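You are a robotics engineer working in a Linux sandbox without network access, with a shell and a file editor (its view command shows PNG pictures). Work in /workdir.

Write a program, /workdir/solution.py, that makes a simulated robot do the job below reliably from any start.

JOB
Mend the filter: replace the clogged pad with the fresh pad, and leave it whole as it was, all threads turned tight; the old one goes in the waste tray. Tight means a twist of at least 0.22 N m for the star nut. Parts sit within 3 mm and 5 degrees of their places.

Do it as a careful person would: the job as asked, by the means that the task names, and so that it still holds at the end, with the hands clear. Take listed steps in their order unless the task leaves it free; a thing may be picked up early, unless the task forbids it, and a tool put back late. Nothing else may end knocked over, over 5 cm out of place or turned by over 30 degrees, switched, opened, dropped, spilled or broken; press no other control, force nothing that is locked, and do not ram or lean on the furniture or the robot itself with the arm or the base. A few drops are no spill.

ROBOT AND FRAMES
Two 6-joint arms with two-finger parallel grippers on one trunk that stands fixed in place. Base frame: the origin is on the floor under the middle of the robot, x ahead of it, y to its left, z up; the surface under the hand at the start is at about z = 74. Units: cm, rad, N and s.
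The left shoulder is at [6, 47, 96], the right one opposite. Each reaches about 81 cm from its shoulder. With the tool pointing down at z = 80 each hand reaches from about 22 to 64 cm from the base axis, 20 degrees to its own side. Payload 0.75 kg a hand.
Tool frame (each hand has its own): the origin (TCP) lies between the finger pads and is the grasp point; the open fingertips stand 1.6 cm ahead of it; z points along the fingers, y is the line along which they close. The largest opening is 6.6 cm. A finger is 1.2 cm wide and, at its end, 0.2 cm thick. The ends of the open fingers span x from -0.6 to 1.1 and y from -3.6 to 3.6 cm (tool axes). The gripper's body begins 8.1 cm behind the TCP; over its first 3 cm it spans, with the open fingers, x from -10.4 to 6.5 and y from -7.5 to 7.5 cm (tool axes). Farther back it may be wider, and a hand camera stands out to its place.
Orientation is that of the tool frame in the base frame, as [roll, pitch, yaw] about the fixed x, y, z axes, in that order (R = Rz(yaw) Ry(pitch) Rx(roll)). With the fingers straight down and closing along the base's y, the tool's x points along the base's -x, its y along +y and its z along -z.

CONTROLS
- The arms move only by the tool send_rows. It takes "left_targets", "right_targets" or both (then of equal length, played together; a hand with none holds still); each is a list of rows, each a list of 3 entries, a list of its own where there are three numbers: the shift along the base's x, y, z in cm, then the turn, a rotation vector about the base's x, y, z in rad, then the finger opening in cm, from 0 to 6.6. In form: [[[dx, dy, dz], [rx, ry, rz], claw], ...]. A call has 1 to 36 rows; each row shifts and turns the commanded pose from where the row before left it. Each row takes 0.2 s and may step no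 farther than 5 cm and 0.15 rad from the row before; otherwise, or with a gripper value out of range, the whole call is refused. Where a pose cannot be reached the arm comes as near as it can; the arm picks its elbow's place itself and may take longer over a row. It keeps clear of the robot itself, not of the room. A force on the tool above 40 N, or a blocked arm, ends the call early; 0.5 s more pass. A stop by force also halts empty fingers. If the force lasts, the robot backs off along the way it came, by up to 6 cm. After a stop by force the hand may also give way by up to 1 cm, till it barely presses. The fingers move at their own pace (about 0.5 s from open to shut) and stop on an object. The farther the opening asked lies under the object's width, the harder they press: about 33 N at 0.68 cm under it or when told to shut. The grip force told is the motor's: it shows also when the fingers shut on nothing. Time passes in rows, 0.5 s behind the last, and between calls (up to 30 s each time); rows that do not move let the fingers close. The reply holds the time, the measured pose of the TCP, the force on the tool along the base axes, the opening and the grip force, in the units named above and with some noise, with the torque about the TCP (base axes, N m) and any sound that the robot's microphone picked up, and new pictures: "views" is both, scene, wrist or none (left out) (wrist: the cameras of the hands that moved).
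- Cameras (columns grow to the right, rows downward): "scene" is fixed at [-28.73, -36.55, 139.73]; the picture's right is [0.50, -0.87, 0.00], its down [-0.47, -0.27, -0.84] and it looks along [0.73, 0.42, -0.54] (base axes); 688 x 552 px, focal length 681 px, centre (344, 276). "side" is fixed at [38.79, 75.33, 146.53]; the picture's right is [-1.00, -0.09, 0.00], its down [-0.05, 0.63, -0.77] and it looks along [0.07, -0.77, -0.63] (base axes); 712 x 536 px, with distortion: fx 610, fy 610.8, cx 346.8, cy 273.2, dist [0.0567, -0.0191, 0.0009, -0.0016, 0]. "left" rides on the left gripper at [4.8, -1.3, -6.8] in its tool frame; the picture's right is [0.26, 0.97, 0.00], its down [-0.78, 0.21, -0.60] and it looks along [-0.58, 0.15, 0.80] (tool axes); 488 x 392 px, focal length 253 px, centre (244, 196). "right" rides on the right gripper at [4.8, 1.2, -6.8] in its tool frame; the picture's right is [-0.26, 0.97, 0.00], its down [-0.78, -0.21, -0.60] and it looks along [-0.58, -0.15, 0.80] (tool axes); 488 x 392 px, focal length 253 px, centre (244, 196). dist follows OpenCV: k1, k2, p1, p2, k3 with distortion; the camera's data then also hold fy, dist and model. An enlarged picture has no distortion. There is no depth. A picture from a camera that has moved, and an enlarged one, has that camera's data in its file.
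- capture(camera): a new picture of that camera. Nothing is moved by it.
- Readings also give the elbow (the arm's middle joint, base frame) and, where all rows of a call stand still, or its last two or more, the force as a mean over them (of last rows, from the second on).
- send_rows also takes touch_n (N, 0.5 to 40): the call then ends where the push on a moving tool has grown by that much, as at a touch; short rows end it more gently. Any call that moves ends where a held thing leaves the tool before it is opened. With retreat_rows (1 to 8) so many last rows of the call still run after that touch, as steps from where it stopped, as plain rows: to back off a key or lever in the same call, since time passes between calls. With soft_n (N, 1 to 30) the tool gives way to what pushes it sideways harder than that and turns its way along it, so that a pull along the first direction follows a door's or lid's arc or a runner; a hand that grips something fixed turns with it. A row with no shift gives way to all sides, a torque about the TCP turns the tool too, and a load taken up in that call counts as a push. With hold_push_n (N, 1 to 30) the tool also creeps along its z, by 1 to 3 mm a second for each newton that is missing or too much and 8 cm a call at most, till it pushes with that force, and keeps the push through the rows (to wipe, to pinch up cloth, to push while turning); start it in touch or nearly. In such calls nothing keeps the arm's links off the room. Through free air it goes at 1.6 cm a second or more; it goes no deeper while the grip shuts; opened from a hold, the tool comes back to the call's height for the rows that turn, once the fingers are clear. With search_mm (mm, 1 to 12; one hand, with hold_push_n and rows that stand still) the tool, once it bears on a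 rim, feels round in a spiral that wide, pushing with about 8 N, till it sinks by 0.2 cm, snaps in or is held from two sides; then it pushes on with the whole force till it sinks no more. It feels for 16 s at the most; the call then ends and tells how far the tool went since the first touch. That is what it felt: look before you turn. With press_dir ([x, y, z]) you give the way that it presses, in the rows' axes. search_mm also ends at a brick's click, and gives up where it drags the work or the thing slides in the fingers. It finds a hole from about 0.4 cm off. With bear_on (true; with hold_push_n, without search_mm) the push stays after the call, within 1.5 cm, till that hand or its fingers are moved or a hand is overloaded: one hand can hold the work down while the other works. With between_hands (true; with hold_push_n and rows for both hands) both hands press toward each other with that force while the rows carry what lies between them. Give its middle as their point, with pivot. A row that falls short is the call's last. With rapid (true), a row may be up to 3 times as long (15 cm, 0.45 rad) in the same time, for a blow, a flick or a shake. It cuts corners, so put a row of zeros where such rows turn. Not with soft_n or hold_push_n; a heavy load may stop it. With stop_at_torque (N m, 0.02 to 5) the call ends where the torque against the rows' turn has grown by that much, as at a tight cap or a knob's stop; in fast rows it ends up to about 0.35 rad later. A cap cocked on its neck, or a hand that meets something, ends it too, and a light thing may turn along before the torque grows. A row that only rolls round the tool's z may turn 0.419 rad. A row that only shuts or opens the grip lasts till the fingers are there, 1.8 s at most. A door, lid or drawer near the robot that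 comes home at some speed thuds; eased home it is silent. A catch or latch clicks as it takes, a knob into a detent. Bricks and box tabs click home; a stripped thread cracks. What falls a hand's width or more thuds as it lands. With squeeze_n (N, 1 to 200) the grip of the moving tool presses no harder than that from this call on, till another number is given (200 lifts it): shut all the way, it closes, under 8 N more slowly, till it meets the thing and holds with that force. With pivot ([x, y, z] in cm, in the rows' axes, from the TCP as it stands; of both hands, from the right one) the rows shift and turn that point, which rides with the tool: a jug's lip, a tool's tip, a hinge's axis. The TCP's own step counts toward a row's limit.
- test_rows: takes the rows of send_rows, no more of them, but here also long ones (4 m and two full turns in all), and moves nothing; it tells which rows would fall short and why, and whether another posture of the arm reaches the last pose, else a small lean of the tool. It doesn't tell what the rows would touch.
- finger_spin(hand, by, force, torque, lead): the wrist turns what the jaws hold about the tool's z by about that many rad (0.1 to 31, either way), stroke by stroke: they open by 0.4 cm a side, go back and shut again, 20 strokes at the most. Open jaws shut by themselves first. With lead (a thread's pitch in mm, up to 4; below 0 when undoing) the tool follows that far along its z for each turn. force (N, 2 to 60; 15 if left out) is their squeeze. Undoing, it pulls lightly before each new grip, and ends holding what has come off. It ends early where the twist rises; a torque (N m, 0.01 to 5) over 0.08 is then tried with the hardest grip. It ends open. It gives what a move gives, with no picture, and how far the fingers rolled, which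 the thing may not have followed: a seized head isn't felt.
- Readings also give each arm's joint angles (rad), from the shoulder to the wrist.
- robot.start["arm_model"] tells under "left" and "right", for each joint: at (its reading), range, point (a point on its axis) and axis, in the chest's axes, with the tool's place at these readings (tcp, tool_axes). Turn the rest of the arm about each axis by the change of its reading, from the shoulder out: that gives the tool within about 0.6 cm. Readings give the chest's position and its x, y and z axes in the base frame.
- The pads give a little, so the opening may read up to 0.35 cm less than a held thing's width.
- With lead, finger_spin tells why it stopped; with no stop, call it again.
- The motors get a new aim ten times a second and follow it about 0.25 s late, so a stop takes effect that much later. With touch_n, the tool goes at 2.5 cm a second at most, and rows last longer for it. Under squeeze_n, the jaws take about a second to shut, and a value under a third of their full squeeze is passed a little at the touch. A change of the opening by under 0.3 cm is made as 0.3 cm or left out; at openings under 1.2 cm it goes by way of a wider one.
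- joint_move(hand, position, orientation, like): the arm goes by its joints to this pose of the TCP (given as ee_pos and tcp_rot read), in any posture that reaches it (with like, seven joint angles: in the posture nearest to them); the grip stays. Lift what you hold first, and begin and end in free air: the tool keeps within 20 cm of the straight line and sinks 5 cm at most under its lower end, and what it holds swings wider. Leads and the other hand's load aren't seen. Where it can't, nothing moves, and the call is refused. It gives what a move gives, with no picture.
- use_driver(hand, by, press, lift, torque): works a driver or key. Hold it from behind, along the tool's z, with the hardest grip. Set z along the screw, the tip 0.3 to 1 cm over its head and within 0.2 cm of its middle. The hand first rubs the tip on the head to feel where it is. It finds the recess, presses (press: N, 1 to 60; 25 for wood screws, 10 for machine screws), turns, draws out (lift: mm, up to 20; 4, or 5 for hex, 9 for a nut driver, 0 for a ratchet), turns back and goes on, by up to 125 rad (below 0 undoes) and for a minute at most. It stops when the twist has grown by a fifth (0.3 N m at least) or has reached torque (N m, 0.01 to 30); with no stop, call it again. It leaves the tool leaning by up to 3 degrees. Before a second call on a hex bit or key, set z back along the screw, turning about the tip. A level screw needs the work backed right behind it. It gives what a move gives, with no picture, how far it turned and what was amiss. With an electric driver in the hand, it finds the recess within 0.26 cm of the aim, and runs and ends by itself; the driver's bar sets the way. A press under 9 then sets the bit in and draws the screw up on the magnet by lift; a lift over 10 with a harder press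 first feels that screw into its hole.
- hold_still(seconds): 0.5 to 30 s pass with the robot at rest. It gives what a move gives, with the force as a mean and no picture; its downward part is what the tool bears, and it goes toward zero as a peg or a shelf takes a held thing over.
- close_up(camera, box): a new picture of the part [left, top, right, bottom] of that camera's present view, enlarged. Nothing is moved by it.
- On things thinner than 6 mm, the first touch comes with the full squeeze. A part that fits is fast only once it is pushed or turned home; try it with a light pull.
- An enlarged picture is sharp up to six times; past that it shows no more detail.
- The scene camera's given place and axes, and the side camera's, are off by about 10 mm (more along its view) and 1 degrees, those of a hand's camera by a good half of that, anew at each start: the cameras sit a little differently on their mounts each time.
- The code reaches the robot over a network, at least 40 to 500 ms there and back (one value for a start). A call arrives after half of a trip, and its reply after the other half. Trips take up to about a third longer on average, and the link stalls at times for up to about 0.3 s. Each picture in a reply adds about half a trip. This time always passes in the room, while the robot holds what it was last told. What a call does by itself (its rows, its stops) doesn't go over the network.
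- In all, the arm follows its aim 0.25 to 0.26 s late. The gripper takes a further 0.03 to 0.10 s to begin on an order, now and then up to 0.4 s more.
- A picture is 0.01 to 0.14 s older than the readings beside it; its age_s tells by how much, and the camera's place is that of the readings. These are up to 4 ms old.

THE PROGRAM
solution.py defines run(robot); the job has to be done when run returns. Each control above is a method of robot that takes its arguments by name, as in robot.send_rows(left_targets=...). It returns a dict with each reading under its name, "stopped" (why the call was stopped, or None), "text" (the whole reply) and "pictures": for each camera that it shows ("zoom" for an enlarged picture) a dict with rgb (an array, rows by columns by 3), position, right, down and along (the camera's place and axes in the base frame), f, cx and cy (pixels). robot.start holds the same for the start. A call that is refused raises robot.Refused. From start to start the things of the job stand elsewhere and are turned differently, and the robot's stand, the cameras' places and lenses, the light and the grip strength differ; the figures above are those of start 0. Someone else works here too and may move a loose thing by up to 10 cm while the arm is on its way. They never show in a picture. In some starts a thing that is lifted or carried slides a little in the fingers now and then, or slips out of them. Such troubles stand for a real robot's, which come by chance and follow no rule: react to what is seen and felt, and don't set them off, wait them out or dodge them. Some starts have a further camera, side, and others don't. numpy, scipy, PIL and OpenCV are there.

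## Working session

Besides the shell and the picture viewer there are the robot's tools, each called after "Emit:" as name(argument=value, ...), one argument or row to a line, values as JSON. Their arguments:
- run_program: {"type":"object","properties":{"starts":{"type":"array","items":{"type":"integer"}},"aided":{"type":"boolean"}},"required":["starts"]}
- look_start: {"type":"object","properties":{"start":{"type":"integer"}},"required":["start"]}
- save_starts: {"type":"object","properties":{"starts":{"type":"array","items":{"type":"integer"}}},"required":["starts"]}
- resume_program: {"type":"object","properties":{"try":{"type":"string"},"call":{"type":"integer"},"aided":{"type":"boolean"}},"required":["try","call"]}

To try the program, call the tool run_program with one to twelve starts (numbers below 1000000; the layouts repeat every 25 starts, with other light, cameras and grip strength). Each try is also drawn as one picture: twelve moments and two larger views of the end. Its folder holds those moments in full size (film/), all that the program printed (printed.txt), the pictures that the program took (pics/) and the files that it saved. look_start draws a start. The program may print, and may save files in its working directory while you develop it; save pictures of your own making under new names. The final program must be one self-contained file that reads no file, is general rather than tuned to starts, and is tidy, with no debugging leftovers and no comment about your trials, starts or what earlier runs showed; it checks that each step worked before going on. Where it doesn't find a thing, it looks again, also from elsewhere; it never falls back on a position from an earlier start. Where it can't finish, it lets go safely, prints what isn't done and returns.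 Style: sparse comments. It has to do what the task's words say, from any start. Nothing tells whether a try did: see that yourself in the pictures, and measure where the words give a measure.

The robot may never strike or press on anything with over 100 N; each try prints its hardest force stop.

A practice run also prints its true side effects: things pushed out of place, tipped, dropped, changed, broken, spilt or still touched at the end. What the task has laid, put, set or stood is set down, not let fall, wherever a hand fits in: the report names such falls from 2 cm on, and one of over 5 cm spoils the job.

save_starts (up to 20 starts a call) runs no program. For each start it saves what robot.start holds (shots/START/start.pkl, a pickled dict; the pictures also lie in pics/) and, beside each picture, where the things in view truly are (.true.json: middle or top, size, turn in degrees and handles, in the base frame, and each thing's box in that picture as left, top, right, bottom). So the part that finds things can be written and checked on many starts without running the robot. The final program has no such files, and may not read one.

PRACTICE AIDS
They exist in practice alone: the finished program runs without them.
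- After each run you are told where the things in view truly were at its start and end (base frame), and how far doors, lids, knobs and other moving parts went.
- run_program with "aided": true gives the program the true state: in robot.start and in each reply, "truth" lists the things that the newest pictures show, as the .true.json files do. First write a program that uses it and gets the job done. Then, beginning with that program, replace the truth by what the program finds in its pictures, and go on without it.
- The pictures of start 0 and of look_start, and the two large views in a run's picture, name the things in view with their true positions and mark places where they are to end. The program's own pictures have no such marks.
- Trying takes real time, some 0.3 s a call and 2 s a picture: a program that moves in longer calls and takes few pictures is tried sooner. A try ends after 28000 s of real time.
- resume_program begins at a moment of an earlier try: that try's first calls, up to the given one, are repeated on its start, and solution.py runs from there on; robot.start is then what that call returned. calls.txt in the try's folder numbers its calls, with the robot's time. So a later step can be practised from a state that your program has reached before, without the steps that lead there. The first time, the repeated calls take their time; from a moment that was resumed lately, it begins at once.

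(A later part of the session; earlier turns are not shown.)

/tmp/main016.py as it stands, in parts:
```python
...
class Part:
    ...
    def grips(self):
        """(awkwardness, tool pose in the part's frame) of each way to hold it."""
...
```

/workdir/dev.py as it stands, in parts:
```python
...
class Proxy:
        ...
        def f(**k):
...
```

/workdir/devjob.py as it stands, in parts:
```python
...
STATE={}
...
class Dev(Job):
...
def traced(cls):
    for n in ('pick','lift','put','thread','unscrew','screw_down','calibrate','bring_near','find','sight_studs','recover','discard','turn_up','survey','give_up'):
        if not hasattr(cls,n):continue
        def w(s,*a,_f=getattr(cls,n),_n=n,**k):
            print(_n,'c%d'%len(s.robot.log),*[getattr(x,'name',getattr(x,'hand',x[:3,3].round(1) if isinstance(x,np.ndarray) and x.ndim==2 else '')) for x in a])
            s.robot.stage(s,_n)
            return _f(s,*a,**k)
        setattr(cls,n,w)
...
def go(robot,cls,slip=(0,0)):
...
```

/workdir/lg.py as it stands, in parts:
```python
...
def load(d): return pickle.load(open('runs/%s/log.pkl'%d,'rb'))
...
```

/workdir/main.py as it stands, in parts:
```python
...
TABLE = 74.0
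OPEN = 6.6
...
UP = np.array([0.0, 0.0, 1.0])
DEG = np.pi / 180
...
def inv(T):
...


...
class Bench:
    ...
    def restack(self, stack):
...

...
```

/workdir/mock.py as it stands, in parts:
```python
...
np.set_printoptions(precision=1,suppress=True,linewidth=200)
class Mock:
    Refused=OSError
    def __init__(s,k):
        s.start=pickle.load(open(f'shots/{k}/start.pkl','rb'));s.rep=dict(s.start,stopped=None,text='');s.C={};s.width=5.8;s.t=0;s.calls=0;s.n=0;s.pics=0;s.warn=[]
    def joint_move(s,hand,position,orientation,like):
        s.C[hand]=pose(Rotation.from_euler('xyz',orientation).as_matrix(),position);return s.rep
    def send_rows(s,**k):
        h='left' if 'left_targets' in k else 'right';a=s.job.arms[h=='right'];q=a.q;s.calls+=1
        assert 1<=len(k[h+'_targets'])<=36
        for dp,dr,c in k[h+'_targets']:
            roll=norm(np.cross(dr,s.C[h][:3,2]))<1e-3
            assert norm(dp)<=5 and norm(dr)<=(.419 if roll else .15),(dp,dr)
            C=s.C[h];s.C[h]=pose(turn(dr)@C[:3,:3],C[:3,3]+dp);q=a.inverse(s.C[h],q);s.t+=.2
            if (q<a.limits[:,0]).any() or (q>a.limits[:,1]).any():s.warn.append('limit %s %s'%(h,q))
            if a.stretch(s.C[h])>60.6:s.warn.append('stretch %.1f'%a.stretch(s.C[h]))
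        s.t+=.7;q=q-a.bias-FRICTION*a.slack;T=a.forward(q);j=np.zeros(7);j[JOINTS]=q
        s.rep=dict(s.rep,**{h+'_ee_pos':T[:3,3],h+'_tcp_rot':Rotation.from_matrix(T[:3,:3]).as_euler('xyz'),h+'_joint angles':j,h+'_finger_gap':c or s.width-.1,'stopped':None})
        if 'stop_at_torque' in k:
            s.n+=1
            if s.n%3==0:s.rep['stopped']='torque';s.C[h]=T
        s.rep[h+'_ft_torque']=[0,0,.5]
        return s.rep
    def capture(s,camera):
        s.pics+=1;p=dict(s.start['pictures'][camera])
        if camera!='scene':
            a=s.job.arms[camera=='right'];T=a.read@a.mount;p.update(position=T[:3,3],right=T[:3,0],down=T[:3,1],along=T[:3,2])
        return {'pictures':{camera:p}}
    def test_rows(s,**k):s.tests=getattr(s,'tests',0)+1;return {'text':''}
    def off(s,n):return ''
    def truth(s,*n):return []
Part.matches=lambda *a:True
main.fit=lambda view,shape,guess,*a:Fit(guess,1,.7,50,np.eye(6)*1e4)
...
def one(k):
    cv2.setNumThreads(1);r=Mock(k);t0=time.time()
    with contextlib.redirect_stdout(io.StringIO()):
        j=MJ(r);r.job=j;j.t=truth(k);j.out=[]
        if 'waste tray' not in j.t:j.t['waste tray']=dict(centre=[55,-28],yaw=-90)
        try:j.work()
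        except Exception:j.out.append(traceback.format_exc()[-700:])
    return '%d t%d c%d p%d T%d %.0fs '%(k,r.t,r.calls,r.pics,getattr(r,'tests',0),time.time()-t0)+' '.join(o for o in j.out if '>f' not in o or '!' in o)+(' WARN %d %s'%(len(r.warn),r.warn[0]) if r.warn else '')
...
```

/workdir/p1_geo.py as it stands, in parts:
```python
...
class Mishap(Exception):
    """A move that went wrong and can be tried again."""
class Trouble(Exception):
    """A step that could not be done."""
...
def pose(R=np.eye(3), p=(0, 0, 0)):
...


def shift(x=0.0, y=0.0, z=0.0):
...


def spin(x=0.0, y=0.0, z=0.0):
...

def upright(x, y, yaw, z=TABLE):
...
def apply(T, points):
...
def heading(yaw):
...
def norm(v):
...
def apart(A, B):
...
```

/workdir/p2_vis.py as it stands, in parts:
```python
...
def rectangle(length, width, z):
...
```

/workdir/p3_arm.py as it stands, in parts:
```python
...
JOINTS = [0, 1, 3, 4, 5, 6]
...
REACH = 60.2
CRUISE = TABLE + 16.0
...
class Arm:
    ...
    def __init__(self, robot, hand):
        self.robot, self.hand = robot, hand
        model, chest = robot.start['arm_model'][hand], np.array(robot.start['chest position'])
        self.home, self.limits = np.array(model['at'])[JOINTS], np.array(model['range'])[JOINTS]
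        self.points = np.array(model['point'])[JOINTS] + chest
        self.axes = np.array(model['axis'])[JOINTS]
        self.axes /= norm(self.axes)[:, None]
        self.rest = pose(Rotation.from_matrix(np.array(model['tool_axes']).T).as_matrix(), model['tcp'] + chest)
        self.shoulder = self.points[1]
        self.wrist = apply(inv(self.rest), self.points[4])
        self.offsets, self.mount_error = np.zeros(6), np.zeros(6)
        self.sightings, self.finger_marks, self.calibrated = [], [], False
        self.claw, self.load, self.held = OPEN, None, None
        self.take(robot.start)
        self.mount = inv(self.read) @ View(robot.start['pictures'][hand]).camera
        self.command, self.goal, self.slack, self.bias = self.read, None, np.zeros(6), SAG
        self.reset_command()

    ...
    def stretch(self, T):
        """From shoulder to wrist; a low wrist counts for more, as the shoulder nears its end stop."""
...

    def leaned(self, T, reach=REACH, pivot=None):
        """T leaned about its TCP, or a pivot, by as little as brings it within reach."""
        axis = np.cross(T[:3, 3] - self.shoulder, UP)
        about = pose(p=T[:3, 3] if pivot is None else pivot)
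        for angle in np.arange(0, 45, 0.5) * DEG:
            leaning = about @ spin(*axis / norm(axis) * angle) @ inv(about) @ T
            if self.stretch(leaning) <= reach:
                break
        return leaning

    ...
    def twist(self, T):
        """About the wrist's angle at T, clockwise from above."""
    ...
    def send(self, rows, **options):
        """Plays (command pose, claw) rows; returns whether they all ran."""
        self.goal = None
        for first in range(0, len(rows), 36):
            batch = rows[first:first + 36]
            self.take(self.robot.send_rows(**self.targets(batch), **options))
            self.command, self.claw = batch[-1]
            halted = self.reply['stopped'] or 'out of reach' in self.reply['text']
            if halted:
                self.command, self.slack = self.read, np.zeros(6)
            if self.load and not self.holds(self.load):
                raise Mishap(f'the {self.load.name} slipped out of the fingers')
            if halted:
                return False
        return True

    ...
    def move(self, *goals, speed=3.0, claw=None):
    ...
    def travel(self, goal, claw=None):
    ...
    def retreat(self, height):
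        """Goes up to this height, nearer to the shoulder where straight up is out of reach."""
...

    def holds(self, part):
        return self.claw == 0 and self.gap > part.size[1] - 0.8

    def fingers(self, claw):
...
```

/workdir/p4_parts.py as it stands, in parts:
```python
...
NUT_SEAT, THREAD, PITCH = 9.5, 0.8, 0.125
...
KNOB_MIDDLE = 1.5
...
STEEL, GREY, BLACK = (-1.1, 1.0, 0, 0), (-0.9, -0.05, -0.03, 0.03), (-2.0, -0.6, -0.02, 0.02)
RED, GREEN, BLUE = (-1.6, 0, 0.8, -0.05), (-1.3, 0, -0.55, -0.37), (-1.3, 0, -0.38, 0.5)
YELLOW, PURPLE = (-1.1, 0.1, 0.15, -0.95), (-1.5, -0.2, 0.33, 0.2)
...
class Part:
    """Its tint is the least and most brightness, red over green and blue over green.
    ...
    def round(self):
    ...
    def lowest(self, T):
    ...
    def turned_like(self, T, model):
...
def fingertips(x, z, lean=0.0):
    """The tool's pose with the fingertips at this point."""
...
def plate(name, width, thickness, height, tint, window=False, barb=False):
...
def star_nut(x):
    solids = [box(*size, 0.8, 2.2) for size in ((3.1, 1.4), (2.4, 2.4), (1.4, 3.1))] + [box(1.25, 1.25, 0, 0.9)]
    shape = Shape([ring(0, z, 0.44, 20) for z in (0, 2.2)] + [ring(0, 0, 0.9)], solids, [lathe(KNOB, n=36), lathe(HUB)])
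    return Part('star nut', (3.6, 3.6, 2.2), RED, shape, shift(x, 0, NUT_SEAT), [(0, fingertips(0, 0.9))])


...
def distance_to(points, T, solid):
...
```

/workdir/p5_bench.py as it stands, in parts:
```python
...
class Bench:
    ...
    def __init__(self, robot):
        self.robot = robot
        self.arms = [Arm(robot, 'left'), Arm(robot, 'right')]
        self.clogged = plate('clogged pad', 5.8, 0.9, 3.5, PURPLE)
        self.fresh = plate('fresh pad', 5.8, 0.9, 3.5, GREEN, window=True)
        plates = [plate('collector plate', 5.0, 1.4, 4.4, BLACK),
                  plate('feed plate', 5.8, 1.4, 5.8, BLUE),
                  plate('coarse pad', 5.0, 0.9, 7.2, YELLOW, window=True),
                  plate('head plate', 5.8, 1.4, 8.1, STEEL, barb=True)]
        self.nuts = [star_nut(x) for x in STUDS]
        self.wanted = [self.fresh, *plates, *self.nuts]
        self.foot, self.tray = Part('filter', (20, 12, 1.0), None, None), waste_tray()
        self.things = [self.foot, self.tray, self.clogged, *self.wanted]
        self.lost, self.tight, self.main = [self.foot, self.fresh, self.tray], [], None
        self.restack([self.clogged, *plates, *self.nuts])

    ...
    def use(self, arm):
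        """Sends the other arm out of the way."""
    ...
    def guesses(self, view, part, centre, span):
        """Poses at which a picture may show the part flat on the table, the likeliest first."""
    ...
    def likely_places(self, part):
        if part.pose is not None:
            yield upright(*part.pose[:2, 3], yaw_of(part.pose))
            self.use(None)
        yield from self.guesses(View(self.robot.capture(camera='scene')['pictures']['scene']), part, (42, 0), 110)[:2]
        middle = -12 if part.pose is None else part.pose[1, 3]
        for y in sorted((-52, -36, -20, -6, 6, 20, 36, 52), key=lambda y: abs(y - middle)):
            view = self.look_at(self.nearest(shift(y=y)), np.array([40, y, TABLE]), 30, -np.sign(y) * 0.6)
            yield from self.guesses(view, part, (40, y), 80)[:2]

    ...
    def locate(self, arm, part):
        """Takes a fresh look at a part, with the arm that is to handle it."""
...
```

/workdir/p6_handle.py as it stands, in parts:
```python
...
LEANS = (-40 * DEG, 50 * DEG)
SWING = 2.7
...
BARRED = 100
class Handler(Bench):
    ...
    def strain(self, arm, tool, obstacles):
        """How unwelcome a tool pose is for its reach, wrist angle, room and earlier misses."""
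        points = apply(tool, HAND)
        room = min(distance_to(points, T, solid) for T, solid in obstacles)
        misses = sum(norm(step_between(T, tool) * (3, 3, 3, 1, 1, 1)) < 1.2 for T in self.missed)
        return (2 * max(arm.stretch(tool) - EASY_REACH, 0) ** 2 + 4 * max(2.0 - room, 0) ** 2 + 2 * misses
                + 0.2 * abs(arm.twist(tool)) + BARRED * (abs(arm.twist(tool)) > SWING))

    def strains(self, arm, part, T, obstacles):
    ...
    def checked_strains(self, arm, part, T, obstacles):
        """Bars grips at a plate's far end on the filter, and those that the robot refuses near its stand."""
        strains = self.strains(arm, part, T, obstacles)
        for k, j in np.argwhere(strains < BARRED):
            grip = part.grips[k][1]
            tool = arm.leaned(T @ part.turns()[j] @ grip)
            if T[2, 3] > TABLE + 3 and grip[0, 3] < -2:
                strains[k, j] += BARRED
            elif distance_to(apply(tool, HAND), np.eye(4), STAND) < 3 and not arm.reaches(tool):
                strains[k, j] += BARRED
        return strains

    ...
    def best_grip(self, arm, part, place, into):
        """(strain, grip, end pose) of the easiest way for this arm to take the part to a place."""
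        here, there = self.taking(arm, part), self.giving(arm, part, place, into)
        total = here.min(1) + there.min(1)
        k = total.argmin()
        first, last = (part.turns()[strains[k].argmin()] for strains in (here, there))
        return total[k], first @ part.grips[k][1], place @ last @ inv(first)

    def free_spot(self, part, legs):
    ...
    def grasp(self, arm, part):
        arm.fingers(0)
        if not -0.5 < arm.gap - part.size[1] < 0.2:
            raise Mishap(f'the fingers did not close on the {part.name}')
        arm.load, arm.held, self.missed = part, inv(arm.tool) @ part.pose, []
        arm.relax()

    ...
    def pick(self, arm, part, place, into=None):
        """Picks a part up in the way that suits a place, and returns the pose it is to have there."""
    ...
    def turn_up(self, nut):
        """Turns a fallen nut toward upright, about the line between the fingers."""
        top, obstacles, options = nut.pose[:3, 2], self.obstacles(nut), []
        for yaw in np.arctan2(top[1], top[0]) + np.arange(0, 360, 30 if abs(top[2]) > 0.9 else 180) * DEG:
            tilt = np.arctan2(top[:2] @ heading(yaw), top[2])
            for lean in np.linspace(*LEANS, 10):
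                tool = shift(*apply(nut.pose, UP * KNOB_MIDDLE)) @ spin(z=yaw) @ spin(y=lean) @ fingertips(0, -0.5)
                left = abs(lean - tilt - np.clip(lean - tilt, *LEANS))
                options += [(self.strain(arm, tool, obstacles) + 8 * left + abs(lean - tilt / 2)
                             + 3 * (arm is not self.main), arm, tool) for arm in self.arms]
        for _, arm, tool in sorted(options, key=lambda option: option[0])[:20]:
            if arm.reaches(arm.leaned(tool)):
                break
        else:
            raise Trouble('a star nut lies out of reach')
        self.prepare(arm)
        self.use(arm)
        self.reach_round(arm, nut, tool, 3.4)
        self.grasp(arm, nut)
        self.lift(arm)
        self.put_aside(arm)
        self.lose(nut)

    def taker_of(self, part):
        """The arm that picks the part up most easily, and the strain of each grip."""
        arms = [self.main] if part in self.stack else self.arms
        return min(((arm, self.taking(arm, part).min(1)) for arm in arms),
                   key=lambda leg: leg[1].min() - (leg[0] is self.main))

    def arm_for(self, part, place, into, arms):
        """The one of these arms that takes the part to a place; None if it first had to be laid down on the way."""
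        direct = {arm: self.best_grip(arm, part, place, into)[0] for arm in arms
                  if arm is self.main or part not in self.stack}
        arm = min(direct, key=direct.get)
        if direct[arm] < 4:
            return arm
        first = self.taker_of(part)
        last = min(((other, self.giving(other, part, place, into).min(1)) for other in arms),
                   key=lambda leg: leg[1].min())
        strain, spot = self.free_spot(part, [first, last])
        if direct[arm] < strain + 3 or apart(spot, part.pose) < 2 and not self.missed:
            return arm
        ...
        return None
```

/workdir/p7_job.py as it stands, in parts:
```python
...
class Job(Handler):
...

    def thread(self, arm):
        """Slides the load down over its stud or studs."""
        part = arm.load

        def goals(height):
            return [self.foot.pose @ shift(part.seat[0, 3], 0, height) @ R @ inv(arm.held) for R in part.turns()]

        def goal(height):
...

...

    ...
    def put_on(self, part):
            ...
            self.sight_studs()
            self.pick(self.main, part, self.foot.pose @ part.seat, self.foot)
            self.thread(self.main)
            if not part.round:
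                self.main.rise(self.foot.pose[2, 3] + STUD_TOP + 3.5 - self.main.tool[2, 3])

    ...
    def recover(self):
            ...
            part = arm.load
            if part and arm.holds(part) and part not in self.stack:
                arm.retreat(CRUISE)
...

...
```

```bash
cd /workdir && python3 - <<'E'
from lg import load
from main import *
np.set_printoptions(precision=2,suppress=True,linewidth=200)
st,log=load('019_start3')
for i in (234,235,237,239,240,241,243,244,245,246,250,252,256,258,260):
    n,k,r=log[i]
    if 'left_ee_pos' in r:print(i,n,r['left_ee_pos'],Rotation.from_euler('xyz',r['left_tcp_rot']).as_matrix()[:,2],r['left_joint angles'],[l[:200] for l in r['text'].split('\n') if 'reach' in l])
E
```

```text
234 send_rows [29.03, 15.98, 76.71] [-0.1  -0.17 -0.98] [0.834, 0.469, 0.0, 2.018, 0.333, 0.614, -1.613] []
235 send_rows [29.15, 15.86, 78.95] [-0.09 -0.18 -0.98] [0.834, 0.414, 0.0, 2.009, 0.307, 0.674, -1.585] []
237 send_rows [35.14, 30.72, 80.05] [ 0.42 -0.64 -0.65] [0.169, 0.33, 0.0, 2.62, 2.176, 0.744, -2.93] []
239 send_rows [34.66, 30.31, 80.52] [ 0.59 -0.47 -0.66] [0.407, 0.271, 0.0, 2.716, 2.827, 0.703, -3.051] []
240 send_rows [34.73, 30.08, 79.9] [ 0.58 -0.48 -0.66] [0.407, 0.307, 0.0, 2.704, 2.822, 0.728, -3.056] ['left hand out of reach, approached as far as the arm can: row 2 (row 2: joint 6 at its end (1 is at the shoulder); short by 1.0 cm and 0.017 rad)']
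243 joint_move [35.52, 29.51, 91.0] [ 0.6  -0.5  -0.62] [0.405, -0.197, 0.0, 2.651, 2.272, 0.295, -2.44] []
244 send_rows [35.38, 30.52, 80.38] [ 0.41 -0.63 -0.66] [0.185, 0.307, 0.0, 2.606, 2.149, 0.705, -2.883] []
245 send_rows [34.99, 30.47, 80.69] [ 0.41 -0.63 -0.66] [0.183, 0.291, 0.0, 2.618, 2.138, 0.707, -2.873] []
246 send_rows [35.08, 30.57, 76.49] [ 0.4  -0.63 -0.67] [0.183, 0.487, 0.0, 2.585, 2.276, 0.796, -3.061] ['left hand out of reach, approached as far as the arm can: row 7 (row 7: joint 6 at its end (1 is at the shoulder); short by 0.8 cm and 0.0 rad)']
250 send_rows [35.3, 30.55, 80.25] [ 0.4  -0.63 -0.66] [0.18, 0.311, 0.0, 2.606, 2.138, 0.707, -2.882] []
252 send_rows [35.14, 30.61, 76.61] [ 0.4  -0.63 -0.67] [0.182, 0.482, 0.0, 2.587, 2.276, 0.792, -3.061] ['left hand out of reach, approached as far as the arm can: row 6 (row 6: joint 6 at its end (1 is at the shoulder); short by 0.8 cm and 0.0 rad)']
256 send_rows [35.41, 30.63, 80.25] [ 0.41 -0.63 -0.66] [0.18, 0.312, 0.0, 2.606, 2.154, 0.707, -2.892] []
258 send_rows [35.09, 30.48, 76.13] [ 0.4  -0.63 -0.67] [0.185, 0.504, 0.0, 2.578, 2.278, 0.803, -3.068] []
260 send_rows [35.09, 30.49, 76.17] [ 0.4  -0.63 -0.67] [0.185, 0.501, 0.0, 2.578, 2.276, 0.799, -3.063] []
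```

```bash
cd /workdir && cat > ed.py <<'E'
def sub(f,a,b):
    s=open(f).read();assert s.count(a)==1,(f,a,s.count(a));open(f,'w').write(s.replace(a,b))
E
python3 - <<'E'
from ed import sub
sub('p3_arm.py','''        self.home, self.limits = np.array(model['at'])[JOINTS], np.array(model['range'])[JOINTS]
''','''        self.home = np.array(model['at'])[JOINTS]
''')
sub('p3_arm.py','''    def leaned(self''','''    def bend(self, T):
        """About the wrist's downward bend at T; near zero the forearm swings round."""
        way = apply(T, self.wrist) - self.shoulder
        forearm = np.arcsin(way[2] / norm(way)) - np.arccos(min(norm(way) / REACH, 1))
        return forearm - np.arctan2(T[2, 2], T[:2, 2] @ way[:2] / norm(way[:2]))

    def leaned(self''')
sub('p3_arm.py','''        self.claw, self.load, self.held = OPEN, None, None
''','''        self.claw, self.load, self.held, self.held_gap = OPEN, None, None, None
''')
sub('p3_arm.py','''            if self.load and not self.holds(self.load):''','''            if self.load and not self.holds():''')
sub('p3_arm.py','''    def holds(self, part):
        return self.claw == 0 and self.gap > part.size[1] - 0.8
''','''    def holds(self):
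        return self.claw == 0 and self.gap > self.held_gap - 0.6
''')
sub('p7_job.py','arm.holds(part) and','arm.holds() and')
sub('p6_handle.py','''        if not -0.5 < arm.gap - part.size[1] < 0.2:
            raise Mishap(f'the fingers did not close on the {part.name}')
        arm.load, arm.held, self.missed = part, inv(arm.tool) @ part.pose, []
''','''        held = inv(arm.tool) @ part.pose
        if not -0.5 < arm.gap - part.size[np.abs(held[1, :3]).argmax()] < 0.2:
            raise Mishap(f'the fingers did not close on the {part.name}')
        arm.load, arm.held, arm.held_gap, self.missed = part, held, arm.gap, []
''')
sub('p6_handle.py','''        """How unwelcome a tool pose is for its reach, wrist angle, room and earlier misses."""''',
'''        """How unwelcome a tool pose is for its reach, room, earlier misses and wrist angles."""''')
sub('p6_handle.py','''                + 0.2 * abs(arm.twist(tool)) + BARRED * (abs(arm.twist(tool)) > SWING))
''','''                + 30 * max(abs(bend - 1.25) - 0.8, 0) + 0.2 * twist + BARRED * (twist > SWING))
''')
sub('p6_handle.py','''        return (2 * max(arm.stretch(tool) - EASY''','''        bend, twist = arm.bend(tool), abs(arm.twist(tool))
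        return (2 * max(arm.stretch(tool) - EASY''')
sub('p6_handle.py','''        """Bars grips at a plate's far end on the filter, and those that the robot refuses near its stand."""
        strains = self.strains(arm, part, T, obstacles)
        for k, j in np.argwhere(strains < BARRED):
            grip = part.grips[k][1]
            tool = arm.leaned(T @ part.turns()[j] @ grip)
            if T[2, 3] > TABLE + 3 and grip[0, 3] < -2:
''','''        """Bars awkward grips on the filter, and those that the robot refuses near its stand."""
        strains = self.strains(arm, part, T, obstacles)
        for k, j in np.argwhere(strains < BARRED):
            awkward, grip = part.grips[k]
            tool = arm.leaned(T @ part.turns()[j] @ grip)
            if T[2, 3] > TABLE + 3 and awkward > 1.5:
''')
sub('p4_parts.py','''    return Part('star nut', (3.6, 3.6, 2.2), RED, shape, shift(x, 0, NUT_SEAT), [(0, fingertips(0, 0.9))])
''','''    grips = [(0, fingertips(0, 0.9)), (4, fingertips(0, 1.0, -0.5))]
    return Part('star nut', (3.6, 3.6, 2.2), RED, shape, shift(x, 0, NUT_SEAT), grips)
''')
sub('p6_handle.py','''        total = here.min(1) + there.min(1)
        k = total.argmin()
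        first, last = (part.turns()[strains[k].argmin()] for strains in (here, there))
        return total[k], first @ part.grips[k][1], place @ last @ inv(first)
''','''        total = here[:, :, None] + there[:, None, :]
        if into is self.foot and part in self.plates:
            total += 3 * (1 - np.eye(2))  # a plate goes back the same way round
        k, first, last = np.unravel_index(total.argmin(), total.shape)
        turns = part.turns()
        return total.min(), turns[first] @ part.grips[k][1], place @ turns[last] @ inv(turns[first])
''')
sub('p5_bench.py','''        plates = [plate('collector plate', 5.0, 1.4, 4.4, BLACK),
                  plate('feed plate', 5.8, 1.4, 5.8, BLUE),
                  plate('coarse pad', 5.0, 0.9, 7.2, YELLOW, window=True),
                  plate('head plate', 5.8, 1.4, 8.1, STEEL, barb=True)]
''','''        self.plates = [plate('collector plate', 5.0, 1.4, 4.4, BLACK),
                       plate('feed plate', 5.8, 1.4, 5.8, BLUE),
                       plate('coarse pad', 5.0, 0.9, 7.2, YELLOW, window=True),
                       plate('head plate', 5.8, 1.4, 8.1, STEEL, barb=True)]
''')
sub('p5_bench.py','[self.fresh, *plates, *self.nuts]','[self.fresh, *self.plates, *self.nuts]')
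sub('p5_bench.py','[self.clogged, *plates, *self.nuts]','[self.clogged, *self.plates, *self.nuts]')
sub('p5_bench.py','''            self.use(None)
        yield from self.guesses(View''','''        self.use(None)
        yield from self.guesses(View''')
sub('p7_job.py','''    def thread(self, arm):
        """Slides the load down over its stud or studs."""
        part = arm.load

        def goals(height):
            return [self.foot.pose @ shift(part.seat[0, 3], 0, height) @ R @ inv(arm.held) for R in part.turns()]
''','''    def thread(self, arm, place):
        """Slides the load down over its stud or studs."""
        part = arm.load
        turns = part.turns() if part.round else [part.turned_like(np.eye(4), inv(self.foot.pose) @ place)]

        def goals(height):
            return [self.foot.pose @ shift(part.seat[0, 3], 0, height) @ R @ inv(arm.held) for R in turns]
''')
sub('p7_job.py','''            self.pick(self.main, part, self.foot.pose @ part.seat, self.foot)
            self.thread(self.main)
''','''            self.thread(self.main, self.pick(self.main, part, self.foot.pose @ part.seat, self.foot))
''')
sub('p6_handle.py','''        top, obstacles, options = nut.pose[:3, 2], self.obstacles(nut), []
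        for yaw in np.arctan2(top[1], top[0]) + np.arange(0, 360, 30 if abs(top[2]) > 0.9 else 180) * DEG:
            tilt = np.arctan2(top[:2] @ heading(yaw), top[2])
            for lean in np.linspace(*LEANS, 10):
                tool = shift(*apply(nut.pose, UP * KNOB_MIDDLE)) @ spin(z=yaw) @ spin(y=lean) @ fingertips(0, -0.5)
                left = abs(lean - tilt - np.clip(lean - tilt, *LEANS))
                options += [(self.strain(arm, tool, obstacles) + 8 * left + abs(lean - tilt / 2)
                             + 3 * (arm is not self.main), arm, tool) for arm in self.arms]
''','''        top, obstacles, options = nut.pose[:3, 2], self.obstacles(nut), []
        on_filter = nut.lowest(nut.pose) > TABLE + 3
        step = 30 if abs(top[2]) > 0.9 else 90 if on_filter and abs(top[2]) < 0.3 else 180
        for yaw in np.arctan2(top[1], top[0]) + np.arange(0, 360, step) * DEG:
            tilt = np.arctan2(top[:2] @ heading(yaw), top[2])
            for lean in np.linspace(*LEANS, 10):
                tool = shift(*apply(nut.pose, UP * KNOB_MIDDLE)) @ spin(z=yaw) @ spin(y=lean) @ fingertips(0, -0.5)
                cost = 8 * abs(lean - tilt - np.clip(lean - tilt, *LEANS)) + abs(lean - tilt / 2)
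                if on_filter:
                    cost = 20 * abs(tool[:3, 1] @ self.foot.pose[:3, 0]) + abs(lean)  # between barb and stud
                options += [(cost + self.strain(arm, tool, obstacles) + 3 * (arm is not self.main), arm, tool)
                            for arm in self.arms]
''')
sub('p6_handle.py','''    def taker_of(self, part):''','''    def drag_clear(self, part):
        """Slides a plate that is hard to get round to a better place, with the fingertips pressed on its top."""
        obstacles, ways = self.obstacles(part), []
        outline = rectangle(*part.size[:2], 0)[:, :3]
        for way in (length * heading(k * DEG) for length in (4, 7, 10) for k in range(0, 360, 30)):
            swept = np.vstack([apply(shift(*way * t) @ part.pose, outline) for t in (0.4, 0.7, 1)])
            if min(distance_to(swept, *obstacle) for obstacle in obstacles[1:]) > 0.3:
                strain = min(self.strains(arm, part, shift(*way) @ part.pose, obstacles).min() for arm in self.arms)
                ways.append((strain + 0.3 * norm(way), way))
        presses = replace(part, grips=[(abs(lean), spin(z=np.pi / 2) @ fingertips(0, part.size[2], lean))
                                       for lean in (0, 0.3, -0.3, 0.6, -0.6)])
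        strains = np.array([self.checked_strains(arm, presses, part.pose, obstacles) for arm in self.arms])
        if not ways or strains.min() > BARRED:
            raise Trouble(f'the {part.name} lies out of reach')
        way = min(ways, key=lambda option: option[0])[1]
        hand, k, j = np.unravel_index(strains.argmin(), strains.shape)
        arm, self.missed = self.arms[hand], []
        self.locate(arm, part)
        before, tool = part.pose, part.pose @ part.turns()[j] @ presses.grips[k][1]
        arm.travel(arm.leaned(shift(z=4) @ tool), claw=OPEN)
        arm.move(arm.leaned(shift(z=-1.2) @ tool), arm.leaned(shift(*way, -1.2) @ tool), speed=0.6)
        arm.retreat(CRUISE)
        part.pose = shift(*way) @ before
        self.locate(arm, part)
        if apart(before, part.pose) < 1:
            raise Mishap(f'the {part.name} does not slide')

    def taker_of(self, part):''')
sub('p6_handle.py','''        first = self.taker_of(part)
''','''        first = self.taker_of(part)
        if first[1].min() + 5 * len(self.missed) > 25 and not part.round and part not in self.stack:
            self.drag_clear(part)
            return None
''')
sub('p6_handle.py',"None if it first had to be laid down on the way.","None if it first had to be moved elsewhere.")
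E
sed -i 's/(q<a.limits\[:,0\]).any() or (q>a.limits\[:,1\]).any()/(q<LIM[:,0]).any() or (q>LIM[:,1]).any()/; s/^class Mock:/LIM=np.array([[-3.05,3.05],[-1.81,1.22],[.03,3.1],[-3.05,3.05],[-1.83,2.2],[-3.05,3.05]])\nclass Mock:/' mock.py
sed -i "s/'turn_up','survey'/'turn_up','drag_clear','survey'/" devjob.py
sh build.sh; timeout 560 python3 mock.py | cut -c1-200
```

```text
0 t150 c43 p34 T0 1s Traceback (most recent call last):
  File "/workdir/mock.py", line 61, in one
    try:j.work()
        ~~~~~~^^
  File "/workdir/main.py", line 1547, in work
    if not self.step():
           ~~~~~~~~~^^
  File "/workdir/mock.py", line 55, in step
    return Job.step(s)
           ~~~~~~~~^^^
  File "/workdir/main.py", line 1501, in step
    self.find(self.lost[0])
    ~~~~~~~~~^^^^^^^^^^^^^^
  File "/workdir/main.py", line 1019, in find
    raise Trouble(f'the {part.name} is nowhere to be seen')
main.Trouble: the waste tray is nowhere to be seen

1 t146 c43 p34 T0 1s Traceback (most recent call last):
  File "/workdir/mock.py", line 61, in one
    try:j.work()
        ~~~~~~^^
  File "/workdir/main.py", line 1547, in work
    if not self.step():
           ~~~~~~~~~^^
  File "/workdir/mock.py", line 55, in step
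    return Job.step(s)
           ~~~~~~~~^^^
  File "/workdir/main.py", line 1501, in step
    self.find(self.lost[0])
    ~~~~~~~~~^^^^^^^^^^^^^^
  File "/workdir/main.py", line 1019, in find
    raise Trouble(f'the {part.name} is nowhere to be seen')
main.Trouble: the waste tray is nowhere to be seen

2 t146 c43 p34 T0 1s Traceback (most recent call last):
  File "/workdir/mock.py", line 61, in one
    try:j.work()
        ~~~~~~^^
  File "/workdir/main.py", line 1547, in work
    if not self.step():
           ~~~~~~~~~^^
  File "/workdir/mock.py", line 55, in step
    return Job.step(s)
           ~~~~~~~~^^^
  File "/workdir/main.py", line 1501, in step
    self.find(self.lost[0])
    ~~~~~~~~~^^^^^^^^^^^^^^
  File "/workdir/main.py", line 1019, in find
    raise Trouble(f'the {part.name} is nowhere to be seen')
main.Trouble: the waste tray is nowhere to be seen

3 t154 c43 p34 T0 1s Traceback (most recent call last):
  File "/workdir/mock.py", line 61, in one
    try:j.work()
        ~~~~~~^^
  File "/workdir/main.py", line 1547, in work
    if not self.step():
           ~~~~~~~~~^^
  File "/workdir/mock.py", line 55, in step
    return Job.step(s)
           ~~~~~~~~^^^
  File "/workdir/main.py", line 1501, in step
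    self.find(self.lost[0])
    ~~~~~~~~~^^^^^^^^^^^^^^
  File "/workdir/main.py", line 1019, in find
    raise Trouble(f'the {part.name} is nowhere to be seen')
main.Trouble: the waste tray is nowhere to be seen

4 t146 c43 p34 T0 1s Traceback (most recent call last):
  File "/workdir/mock.py", line 61, in one
    try:j.work()
        ~~~~~~^^
  File "/workdir/main.py", line 1547, in work
    if not self.step():
           ~~~~~~~~~^^
  File "/workdir/mock.py", line 55, in step
    return Job.step(s)
           ~~~~~~~~^^^
  File "/workdir/main.py", line 1501, in step
    self.find(self.lost[0])
    ~~~~~~~~~^^^^^^^^^^^^^^
  File "/workdir/main.py", line 1019, in find
    raise Trouble(f'the {part.name} is nowhere to be seen')
main.Trouble: the waste tray is nowhere to be seen

5 t150 c43 p34 T0 1s Traceback (most recent call last):
  File "/workdir/mock.py", line 61, in one
    try:j.work()
        ~~~~~~^^
  File "/workdir/main.py", line 1547, in work
    if not self.step():
           ~~~~~~~~~^^
  File "/workdir/mock.py", line 55, in step
    return Job.step(s)
           ~~~~~~~~^^^
  File "/workdir/main.py", line 1501, in step
    self.find(self.lost[0])
    ~~~~~~~~~^^^^^^^^^^^^^^
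  File "/workdir/main.py", line 1019, in find
    raise Trouble(f'the {part.name} is nowhere to be seen')
main.Trouble: the waste tray is nowhere to be seen

6 t151 c43 p34 T0 1s Traceback (most recent call last):
  File "/workdir/mock.py", line 61, in one
    try:j.work()
        ~~~~~~^^
  File "/workdir/main.py", line 1547, in work
    if not self.step():
           ~~~~~~~~~^^
  File "/workdir/mock.py", line 55, in step
    return Job.step(s)
           ~~~~~~~~^^^
  File "/workdir/main.py", line 1501, in step
    self.find(self.lost[0])
    ~~~~~~~~~^^^^^^^^^^^^^^
  File "/workdir/main.py", line 1019, in find
    raise Trouble(f'the {part.name} is nowhere to be seen')
main.Trouble: the waste tray is nowhere to be seen

7 t146 c43 p34 T0 1s Traceback (most recent call last):
  File "/workdir/mock.py", line 61, in one
    try:j.work()
        ~~~~~~^^
  File "/workdir/main.py", line 1547, in work
    if not self.step():
           ~~~~~~~~~^^
  File "/workdir/mock.py", line 55, in step
    return Job.step(s)
           ~~~~~~~~^^^
  File "/workdir/main.py", line 1501, in step
    self.find(self.lost[0])
    ~~~~~~~~~^^^^^^^^^^^^^^
  File "/workdir/main.py", line 1019, in find
    raise Trouble(f'the {part.name} is nowhere to be seen')
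main.Trouble: the waste tray is nowhere to be seen

8 t155 c43 p34 T0 1s Traceback (most recent call last):
  File "/workdir/mock.py", line 61, in one
    try:j.work()
        ~~~~~~^^
  File "/workdir/main.py", line 1547, in work
    if not self.step():
           ~~~~~~~~~^^
  File "/workdir/mock.py", line 55, in step
    return Job.step(s)
           ~~~~~~~~^^^
  File "/workdir/main.py", line 1501, in step
    self.find(self.lost[0])
    ~~~~~~~~~^^^^^^^^^^^^^^
  File "/workdir/main.py", line 1019, in find
    raise Trouble(f'the {part.name} is nowhere to be seen')
main.Trouble: the waste tray is nowhere to be seen

9 t147 c43 p34 T0 1s Traceback (most recent call last):
  File "/workdir/mock.py", line 61, in one
    try:j.work()
        ~~~~~~^^
  File "/workdir/main.py", line 1547, in work
    if not self.step():
           ~~~~~~~~~^^
  File "/workdir/mock.py", line 55, in step
    return Job.step(s)
           ~~~~~~~~^^^
  File "/workdir/main.py", line 1501, in step
    self.find(self.lost[0])
    ~~~~~~~~~^^^^^^^^^^^^^^
  File "/workdir/main.py", line 1019, in find
    raise Trouble(f'the {part.name} is nowhere to be seen')
main.Trouble: the waste tray is nowhere to be seen

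10 t149 c43 p34 T0 1s Traceback (most recent call last):
  File "/workdir/mock.py", line 61, in one
    try:j.work()
        ~~~~~~^^
  File "/workdir/main.py", line 1547, in work
    if not self.step():
           ~~~~~~~~~^^
  File "/workdir/mock.py", line 55, in step
    return Job.step(s)
           ~~~~~~~~^^^
  File "/workdir/main.py", line 1501, in step
    self.find(self.lost[0])
    ~~~~~~~~~^^^^^^^^^^^^^^
  File "/workdir/main.py", line 1019, in find
    raise Trouble(f'the {part.name} is nowhere to be seen')
main.Trouble: the waste tray is nowhere to be seen

11 t149 c43 p34 T0 1s Traceback (most recent call last):
  File "/workdir/mock.py", line 61, in one
    try:j.work()
        ~~~~~~^^
  File "/workdir/main.py", line 1547, in work
    if not self.step():
           ~~~~~~~~~^^
  File "/workdir/mock.py", line 55, in step
    return Job.step(s)
           ~~~~~~~~^^^
  File "/workdir/main.py", line 1501, in step
    self.find(self.lost[0])
    ~~~~~~~~~^^^^^^^^^^^^^^
  File "/workdir/main.py", line 1019, in find
    raise Trouble(f'the {part.name} is nowhere to be seen')
main.Trouble: the waste tray is nowhere to be seen

12 t117 c37 p28 T0 1s Traceback (most recent call last):
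  File "/workdir/mock.py", line 61, in one
    try:j.work()
        ~~~~~~^^
  File "/workdir/main.py", line 1547, in work
    if not self.step():
           ~~~~~~~~~^^
  File "/workdir/mock.py", line 55, in step
    return Job.step(s)
           ~~~~~~~~^^^
  File "/workdir/main.py", line 1501, in step
    self.find(self.lost[0])
    ~~~~~~~~~^^^^^^^^^^^^^^
  File "/workdir/main.py", line 1019, in find
    raise Trouble(f'the {part.name} is nowhere to be seen')
main.Trouble: the waste tray is nowhere to be seen

13 t153 c43 p34 T0 1s Traceback (most recent call last):
  File "/workdir/mock.py", line 61, in one
    try:j.work()
        ~~~~~~^^
  File "/workdir/main.py", line 1547, in work
    if not self.step():
           ~~~~~~~~~^^
  File "/workdir/mock.py", line 55, in step
    return Job.step(s)
           ~~~~~~~~^^^
  File "/workdir/main.py", line 1501, in step
    self.find(self.lost[0])
    ~~~~~~~~~^^^^^^^^^^^^^^
  File "/workdir/main.py", line 1019, in find
    raise Trouble(f'the {part.name} is nowhere to be seen')
main.Trouble: the waste tray is nowhere to be seen

14 t115 c37 p28 T0 1s Traceback (most recent call last):
  File "/workdir/mock.py", line 61, in one
    try:j.work()
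        ~~~~~~^^
  File "/workdir/main.py", line 1547, in work
    if not self.step():
           ~~~~~~~~~^^
  File "/workdir/mock.py", line 55, in step
    return Job.step(s)
           ~~~~~~~~^^^
  File "/workdir/main.py", line 1501, in step
    self.find(self.lost[0])
    ~~~~~~~~~^^^^^^^^^^^^^^
  File "/workdir/main.py", line 1019, in find
    raise Trouble(f'the {part.name} is nowhere to be seen')
main.Trouble: the waste tray is nowhere to be seen

15 t140 c43 p34 T0 1s Traceback (most recent call last):
  File "/workdir/mock.py", line 61, in one
    try:j.work()
        ~~~~~~^^
  File "/workdir/main.py", line 1547, in work
    if not self.step():
           ~~~~~~~~~^^
  File "/workdir/mock.py", line 55, in step
    return Job.step(s)
           ~~~~~~~~^^^
  File "/workdir/main.py", line 1501, in step
    self.find(self.lost[0])
    ~~~~~~~~~^^^^^^^^^^^^^^
  File "/workdir/main.py", line 1019, in find
    raise Trouble(f'the {part.name} is nowhere to be seen')
main.Trouble: the waste tray is nowhere to be seen

16 t141 c37 p28 T0 1s Traceback (most recent call last):
  File "/workdir/mock.py", line 61, in one
    try:j.work()
        ~~~~~~^^
  File "/workdir/main.py", line 1547, in work
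    if not self.step():
           ~~~~~~~~~^^
  File "/workdir/mock.py", line 55, in step
    return Job.step(s)
           ~~~~~~~~^^^
  File "/workdir/main.py", line 1501, in step
    self.find(self.lost[0])
    ~~~~~~~~~^^^^^^^^^^^^^^
  File "/workdir/main.py", line 1019, in find
    raise Trouble(f'the {part.name} is nowhere to be seen')
main.Trouble: the waste tray is nowhere to be seen

17 t146 c43 p34 T0 1s Traceback (most recent call last):
  File "/workdir/mock.py", line 61, in one
    try:j.work()
        ~~~~~~^^
  File "/workdir/main.py", line 1547, in work
    if not self.step():
           ~~~~~~~~~^^
  File "/workdir/mock.py", line 55, in step
    return Job.step(s)
           ~~~~~~~~^^^
  File "/workdir/main.py", line 1501, in step
    self.find(self.lost[0])
    ~~~~~~~~~^^^^^^^^^^^^^^
  File "/workdir/main.py", line 1019, in find
    raise Trouble(f'the {part.name} is nowhere to be seen')
main.Trouble: the waste tray is nowhere to be seen

18 t145 c43 p34 T0 1s Traceback (most recent call last):
  File "/workdir/mock.py", line 61, in one
    try:j.work()
        ~~~~~~^^
  File "/workdir/main.py", line 1547, in work
    if not self.step():
           ~~~~~~~~~^^
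  File "/workdir/mock.py", line 55, in step
    return Job.step(s)
           ~~~~~~~~^^^
  File "/workdir/main.py", line 1501, in step
    self.find(self.lost[0])
    ~~~~~~~~~^^^^^^^^^^^^^^
  File "/workdir/main.py", line 1019, in find
    raise Trouble(f'the {part.name} is nowhere to be seen')
main.Trouble: the waste tray is nowhere to be seen

19 t125 c37 p28 T0 1s Traceback (most recent call last):
  File "/workdir/mock.py", line 61, in one
    try:j.work()
        ~~~~~~^^
  File "/workdir/main.py", line 1547, in work
    if not self.step():
           ~~~~~~~~~^^
  File "/workdir/mock.py", line 55, in step
    return Job.step(s)
           ~~~~~~~~^^^
  File "/workdir/main.py", line 1501, in step
    self.find(self.lost[0])
    ~~~~~~~~~^^^^^^^^^^^^^^
  File "/workdir/main.py", line 1019, in find
    raise Trouble(f'the {part.name} is nowhere to be seen')
main.Trouble: the waste tray is nowhere to be seen

20 t151 c43 p34 T0 1s Traceback (most recent call last):
  File "/workdir/mock.py", line 61, in one
    try:j.work()
        ~~~~~~^^
  File "/workdir/main.py", line 1547, in work
    if not self.step():
           ~~~~~~~~~^^
  File "/workdir/mock.py", line 55, in step
    return Job.step(s)
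           ~~~~~~~~^^^
  File "/workdir/main.py", line 1501, in step
    self.find(self.lost[0])
    ~~~~~~~~~^^^^^^^^^^^^^^
  File "/workdir/main.py", line 1019, in find
    raise Trouble(f'the {part.name} is nowhere to be seen')
main.Trouble: the waste tray is nowhere to be seen

21 t154 c43 p34 T0 1s Traceback (most recent call last):
  File "/workdir/mock.py", line 61, in one
    try:j.work()
        ~~~~~~^^
  File "/workdir/main.py", line 1547, in work
    if not self.step():
           ~~~~~~~~~^^
  File "/workdir/mock.py", line 55, in step
    return Job.step(s)
           ~~~~~~~~^^^
  File "/workdir/main.py", line 1501, in step
    self.find(self.lost[0])
    ~~~~~~~~~^^^^^^^^^^^^^^
  File "/workdir/main.py", line 1019, in find
    raise Trouble(f'the {part.name} is nowhere to be seen')
main.Trouble: the waste tray is nowhere to be seen

22 t146 c43 p34 T0 1s Traceback (most recent call last):
  File "/workdir/mock.py", line 61, in one
    try:j.work()
        ~~~~~~^^
  File "/workdir/main.py", line 1547, in work
    if not self.step():
           ~~~~~~~~~^^
  File "/workdir/mock.py", line 55, in step
    return Job.step(s)
           ~~~~~~~~^^^
  File "/workdir/main.py", line 1501, in step
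    self.find(self.lost[0])
    ~~~~~~~~~^^^^^^^^^^^^^^
  File "/workdir/main.py", line 1019, in find
    raise Trouble(f'the {part.name} is nowhere to be seen')
main.Trouble: the waste tray is nowhere to be seen

23 t117 c37 p28 T0 1s Traceback (most recent call last):
  File "/workdir/mock.py", line 61, in one
    try:j.work()
        ~~~~~~^^
  File "/workdir/main.py", line 1547, in work
    if not self.step():
           ~~~~~~~~~^^
  File "/workdir/mock.py", line 55, in step
    return Job.step(s)
           ~~~~~~~~^^^
  File "/workdir/main.py", line 1501, in step
    self.find(self.lost[0])
    ~~~~~~~~~^^^^^^^^^^^^^^
  File "/workdir/main.py", line 1019, in find
    raise Trouble(f'the {part.name} is nowhere to be seen')
main.Trouble: the waste tray is nowhere to be seen

24 t147 c43 p34 T0 1s Traceback (most recent call last):
  File "/workdir/mock.py", line 61, in one
    try:j.work()
        ~~~~~~^^
  File "/workdir/main.py", line 1547, in work
    if not self.step():
           ~~~~~~~~~^^
  File "/workdir/mock.py", line 55, in step
    return Job.step(s)
           ~~~~~~~~^^^
  File "/workdir/main.py", line 1501, in step
    self.find(self.lost[0])
    ~~~~~~~~~^^^^^^^^^^^^^^
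  File "/workdir/main.py", line 1019, in find
    raise Trouble(f'the {part.name} is nowhere to be seen')
main.Trouble: the waste tray is nowhere to be seen
```

```bash
cd /workdir && sed -i 's/^Part.matches=lambda \*a:True/Part.matches=Tray.matches=lambda *a:True/; s/traceback.format_exc()\[-700:\]/repr(traceback.format_exc()[-130:])/' mock.py && timeout 560 python3 mock.py | sed 's/n\[[^]]*\] //g' | cut -c1-170
cat >> devjob.py <<'E'
def seeded(stack,discarded):
    class S(Dev):
        def __init__(s,robot):
            Dev.__init__(s,robot);T={}
            for x in robot.start.get('truth',[])+sum((robot.capture(camera=c).get('truth',[]) for c in('scene','left','right')),[]):
                if 'centre' in x:T[x['name'],tuple(np.round(x['centre']))if x['name']=='star nut' else 0]=x
            nuts=list(s.nuts);f=T['filter foot',0];s.foot.pose=upright(*f['centre'][:2],f['yaw']*DEG);st=[]
            for (n,_),x in T.items():
                P=upright(*x['centre'][:2],x['yaw']*DEG)
                if n=='star nut':
                    p=min(nuts,key=lambda p:apart(s.foot.pose@p.seat,P));nuts.remove(p)
                    if apart(s.foot.pose@p.seat,P)<.5:st.append(p)
                    elif x['tilt']>5:s.lost.append(p)
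                else:p=next((p for p in s.things if p.name==n),None)
                if p:p.pose=P
            s.restack(st+[p for p in s.things if p.name.split()[0] in stack])
            s.lost=[s.foot]+[p for p in s.lost if p.round or p.pose is None];s.discarded=discarded;s.within_reach=True
            if discarded:
                for p in (s.tray,s.clogged):
                    if p.pose is None:p.pose=upright(57,-20,0)
                s.lost=[p for p in s.lost if p is not s.tray]
        def step(s):
            s.n=getattr(s,'n',0)+1
            return s.n<=STATE['steps'] and Dev.step(s)
    return S
E
cat > solution.py <<'E'
import sys; sys.path.insert(0,'/workdir')
from devjob import *
def run(robot):
    STATE['steps']=4
    go(robot,seeded(['fresh'],True))
E
sed -n '540,548p' runs/019_start3/calls.txt | cut -c1-150; grep -n "c535" -A32 runs/019_start3/trace.txt | grep "^[0-9]*-[a-z]"; sed -n '118,126p' runs/019_start16/calls.txt | cut -c1-120
```

```text
0 t882 c392 p128 T136 11s slide0.0 l:hea>32,28 l:coa>48,36 l:fee>32,38 l:col>48,46 l:clo>28,-2 r:clo>w r:fre>28,-2
1 t882 c382 p124 T31 9s slide0.0 l:hea>36,30 l:coa>48,42 l:fee>32,40 l:col>48,52 l:clo>34,0 r:clo>w
2 t908 c400 p129 T144 11s slide1.5 l:hea>30,18 l:coa>34,32 l:fee>50,38 l:col>34,42 l:clo>34,0 r:clo>w r:fre>32,0
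3 t861 c381 p124 T103 9s slide0.0 l:hea>42,36 l:coa>28,30 l:fee>46,46 l:col>30,46 l:clo>30,2 r:clo>w l:fre>f!4
4 t896 c393 p128 T224 12s slide0.0 l:hea>28,26 l:coa>48,30 l:fee>38,40 l:col>52,8 l:clo>30,-8!7 r:clo>w r:fre>28,-12
5 t884 c392 p128 T32 9s slide0.0 l:hea>34,36 l:coa>50,38 l:fee>34,46 l:col>50,48 l:clo>30,2 r:clo>w r:fre>30,2
6 t920 c394 p128 T111 12s slide0.0 l:hea>50,36 l:coa>28,26 l:fee>34,40 l:col>50,46 l:clo>34,0 r:clo>w r:fre>34,0 l:sta>f!5
7 t908 c393 p128 T143 11s slide0.0 l:hea>52,30 l:coa>34,38 l:fee>50,44 l:col>34,48 l:clo>40,-6 r:clo>w r:fre>30,-2 l:sta>f!7
8 t910 c389 p125 T3 7s slide1.6 l:hea>32,18 l:coa>40,36 l:fee>50,46 l:col>34,46 l:clo>30,2 r:clo>w
9 t919 c394 p128 T57 10s slide0.0 l:hea>50,22 l:coa>38,32 l:fee>52,34 l:col>38,42 l:clo>36,-14 r:clo>w r:fre>36,-14!14
10 t933 c402 p129 T165 11s slide4.0 l:hea>32,28 l:coa>52,24 l:fee>44,38 l:col>28,38 l:clo>28,2 r:clo>w r:fre>28,2
11 t916 c393 p128 T52 9s slide0.0 l:hea>32,28 l:coa>46,38 l:fee>30,38 l:col>46,48 l:clo>30,2 r:clo>w r:fre>30,2
12 t859 c382 p125 T120 10s slide0.0 l:hea>32,36 l:coa>44,46 l:fee>28,16 l:col>28,46 l:clo>32,0 r:clo>w
13 t936 c400 p129 T198 12s slide4.0 l:hea>32,26 l:coa>52,26 l:fee>40,36 l:col>44,46 l:clo>28,6 r:clo>w r:fre>28,2
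14 t837 c372 p115 T32 7s slide3.2 r:hea>36,-30 r:coa>36,-40 r:fee>36,-50 r:col>50,-48 r:clo>w r:sta>f!4
15 t934 c395 p128 T93 12s slide0.0 l:hea>36,28 l:coa>48,40 l:fee>32,38 l:col>48,50 l:clo>32,0 r:clo>w r:fre>32,0 l:sta>f!7
16 t879 c383 p125 T89 10s slide0.0 l:hea>46,44 l:coa>32,18 l:fee>32,34 l:col>50,54 l:clo>28,-10 r:clo>w
17 t928 c401 p129 T182 11s slide3.2 l:hea>32,28 l:coa>52,26 l:fee>40,38 l:col>44,48 l:clo>28,2 r:clo>w r:fre>28,2
18 t879 c392 p128 T108 13s slide0.0 l:hea>28,20 l:coa>32,34 l:fee>48,46 l:col>32,44 l:clo>30,2 r:clo>w r:fre>30,2
19 t898 c384 p125 T54 9s slide0.0 l:hea>38,30 l:coa>40,40 l:fee>50,50 l:col>34,50 l:clo>30,-6 r:clo>w
20 t892 c393 p128 T152 11s slide0.0 l:hea>28,28 l:coa>48,34 l:fee>42,44 l:col>42,54 l:clo>32,0 r:clo>w r:fre>30,-2
21 t893 c381 p124 T150 10s slide0.0 l:hea>36,34 l:coa>52,36 l:fee>40,44 l:col>28,14 l:clo>28,-18 r:clo>w
22 t883 c392 p128 T127 13s slide0.0 l:hea>42,34 l:coa>28,30 l:fee>46,44 l:col>30,44 l:clo>34,0 r:clo>w r:fre>34,0
23 t864 c382 p125 T115 10s slide0.0 l:hea>38,44 l:coa>28,30 l:fee>46,54 l:col>30,54 l:clo>30,2 r:clo>w
24 t871 c382 p124 T129 12s slide0.0 l:hea>50,26 l:coa>28,26 l:fee>40,36 l:col>38,46 l:clo>36,-12 r:clo>w l:fre>f!18
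540 806.0 s joint_move
541 809.3 s send_rows
542 809.5 s capture
543 813.5 s send_rows
544 813.6 s capture
545 820.2 s send_rows
546 820.4 s capture
547 828.3 s send_rows
548 828.4 s capture
373-find c540 collector plate
374-survey c540 left collector plate [28.2 40.  74. ]
379-survey c546 left collector plate [22.  33.4 73.9] 
387-sight_studs c600
391-pick c602 left collector plate [45.8 18.5 78.4] filter
394-recover c629
118 209.5 s send_rows
119 210.9 s send_rows
120 212.2 s send_rows
121 213.0 s joint_move
122 214.3 s send_rows
123 215.1 s joint_move
124 220.4 s send_rows
125 220.5 s capture
126 222.1 s send_rows
```

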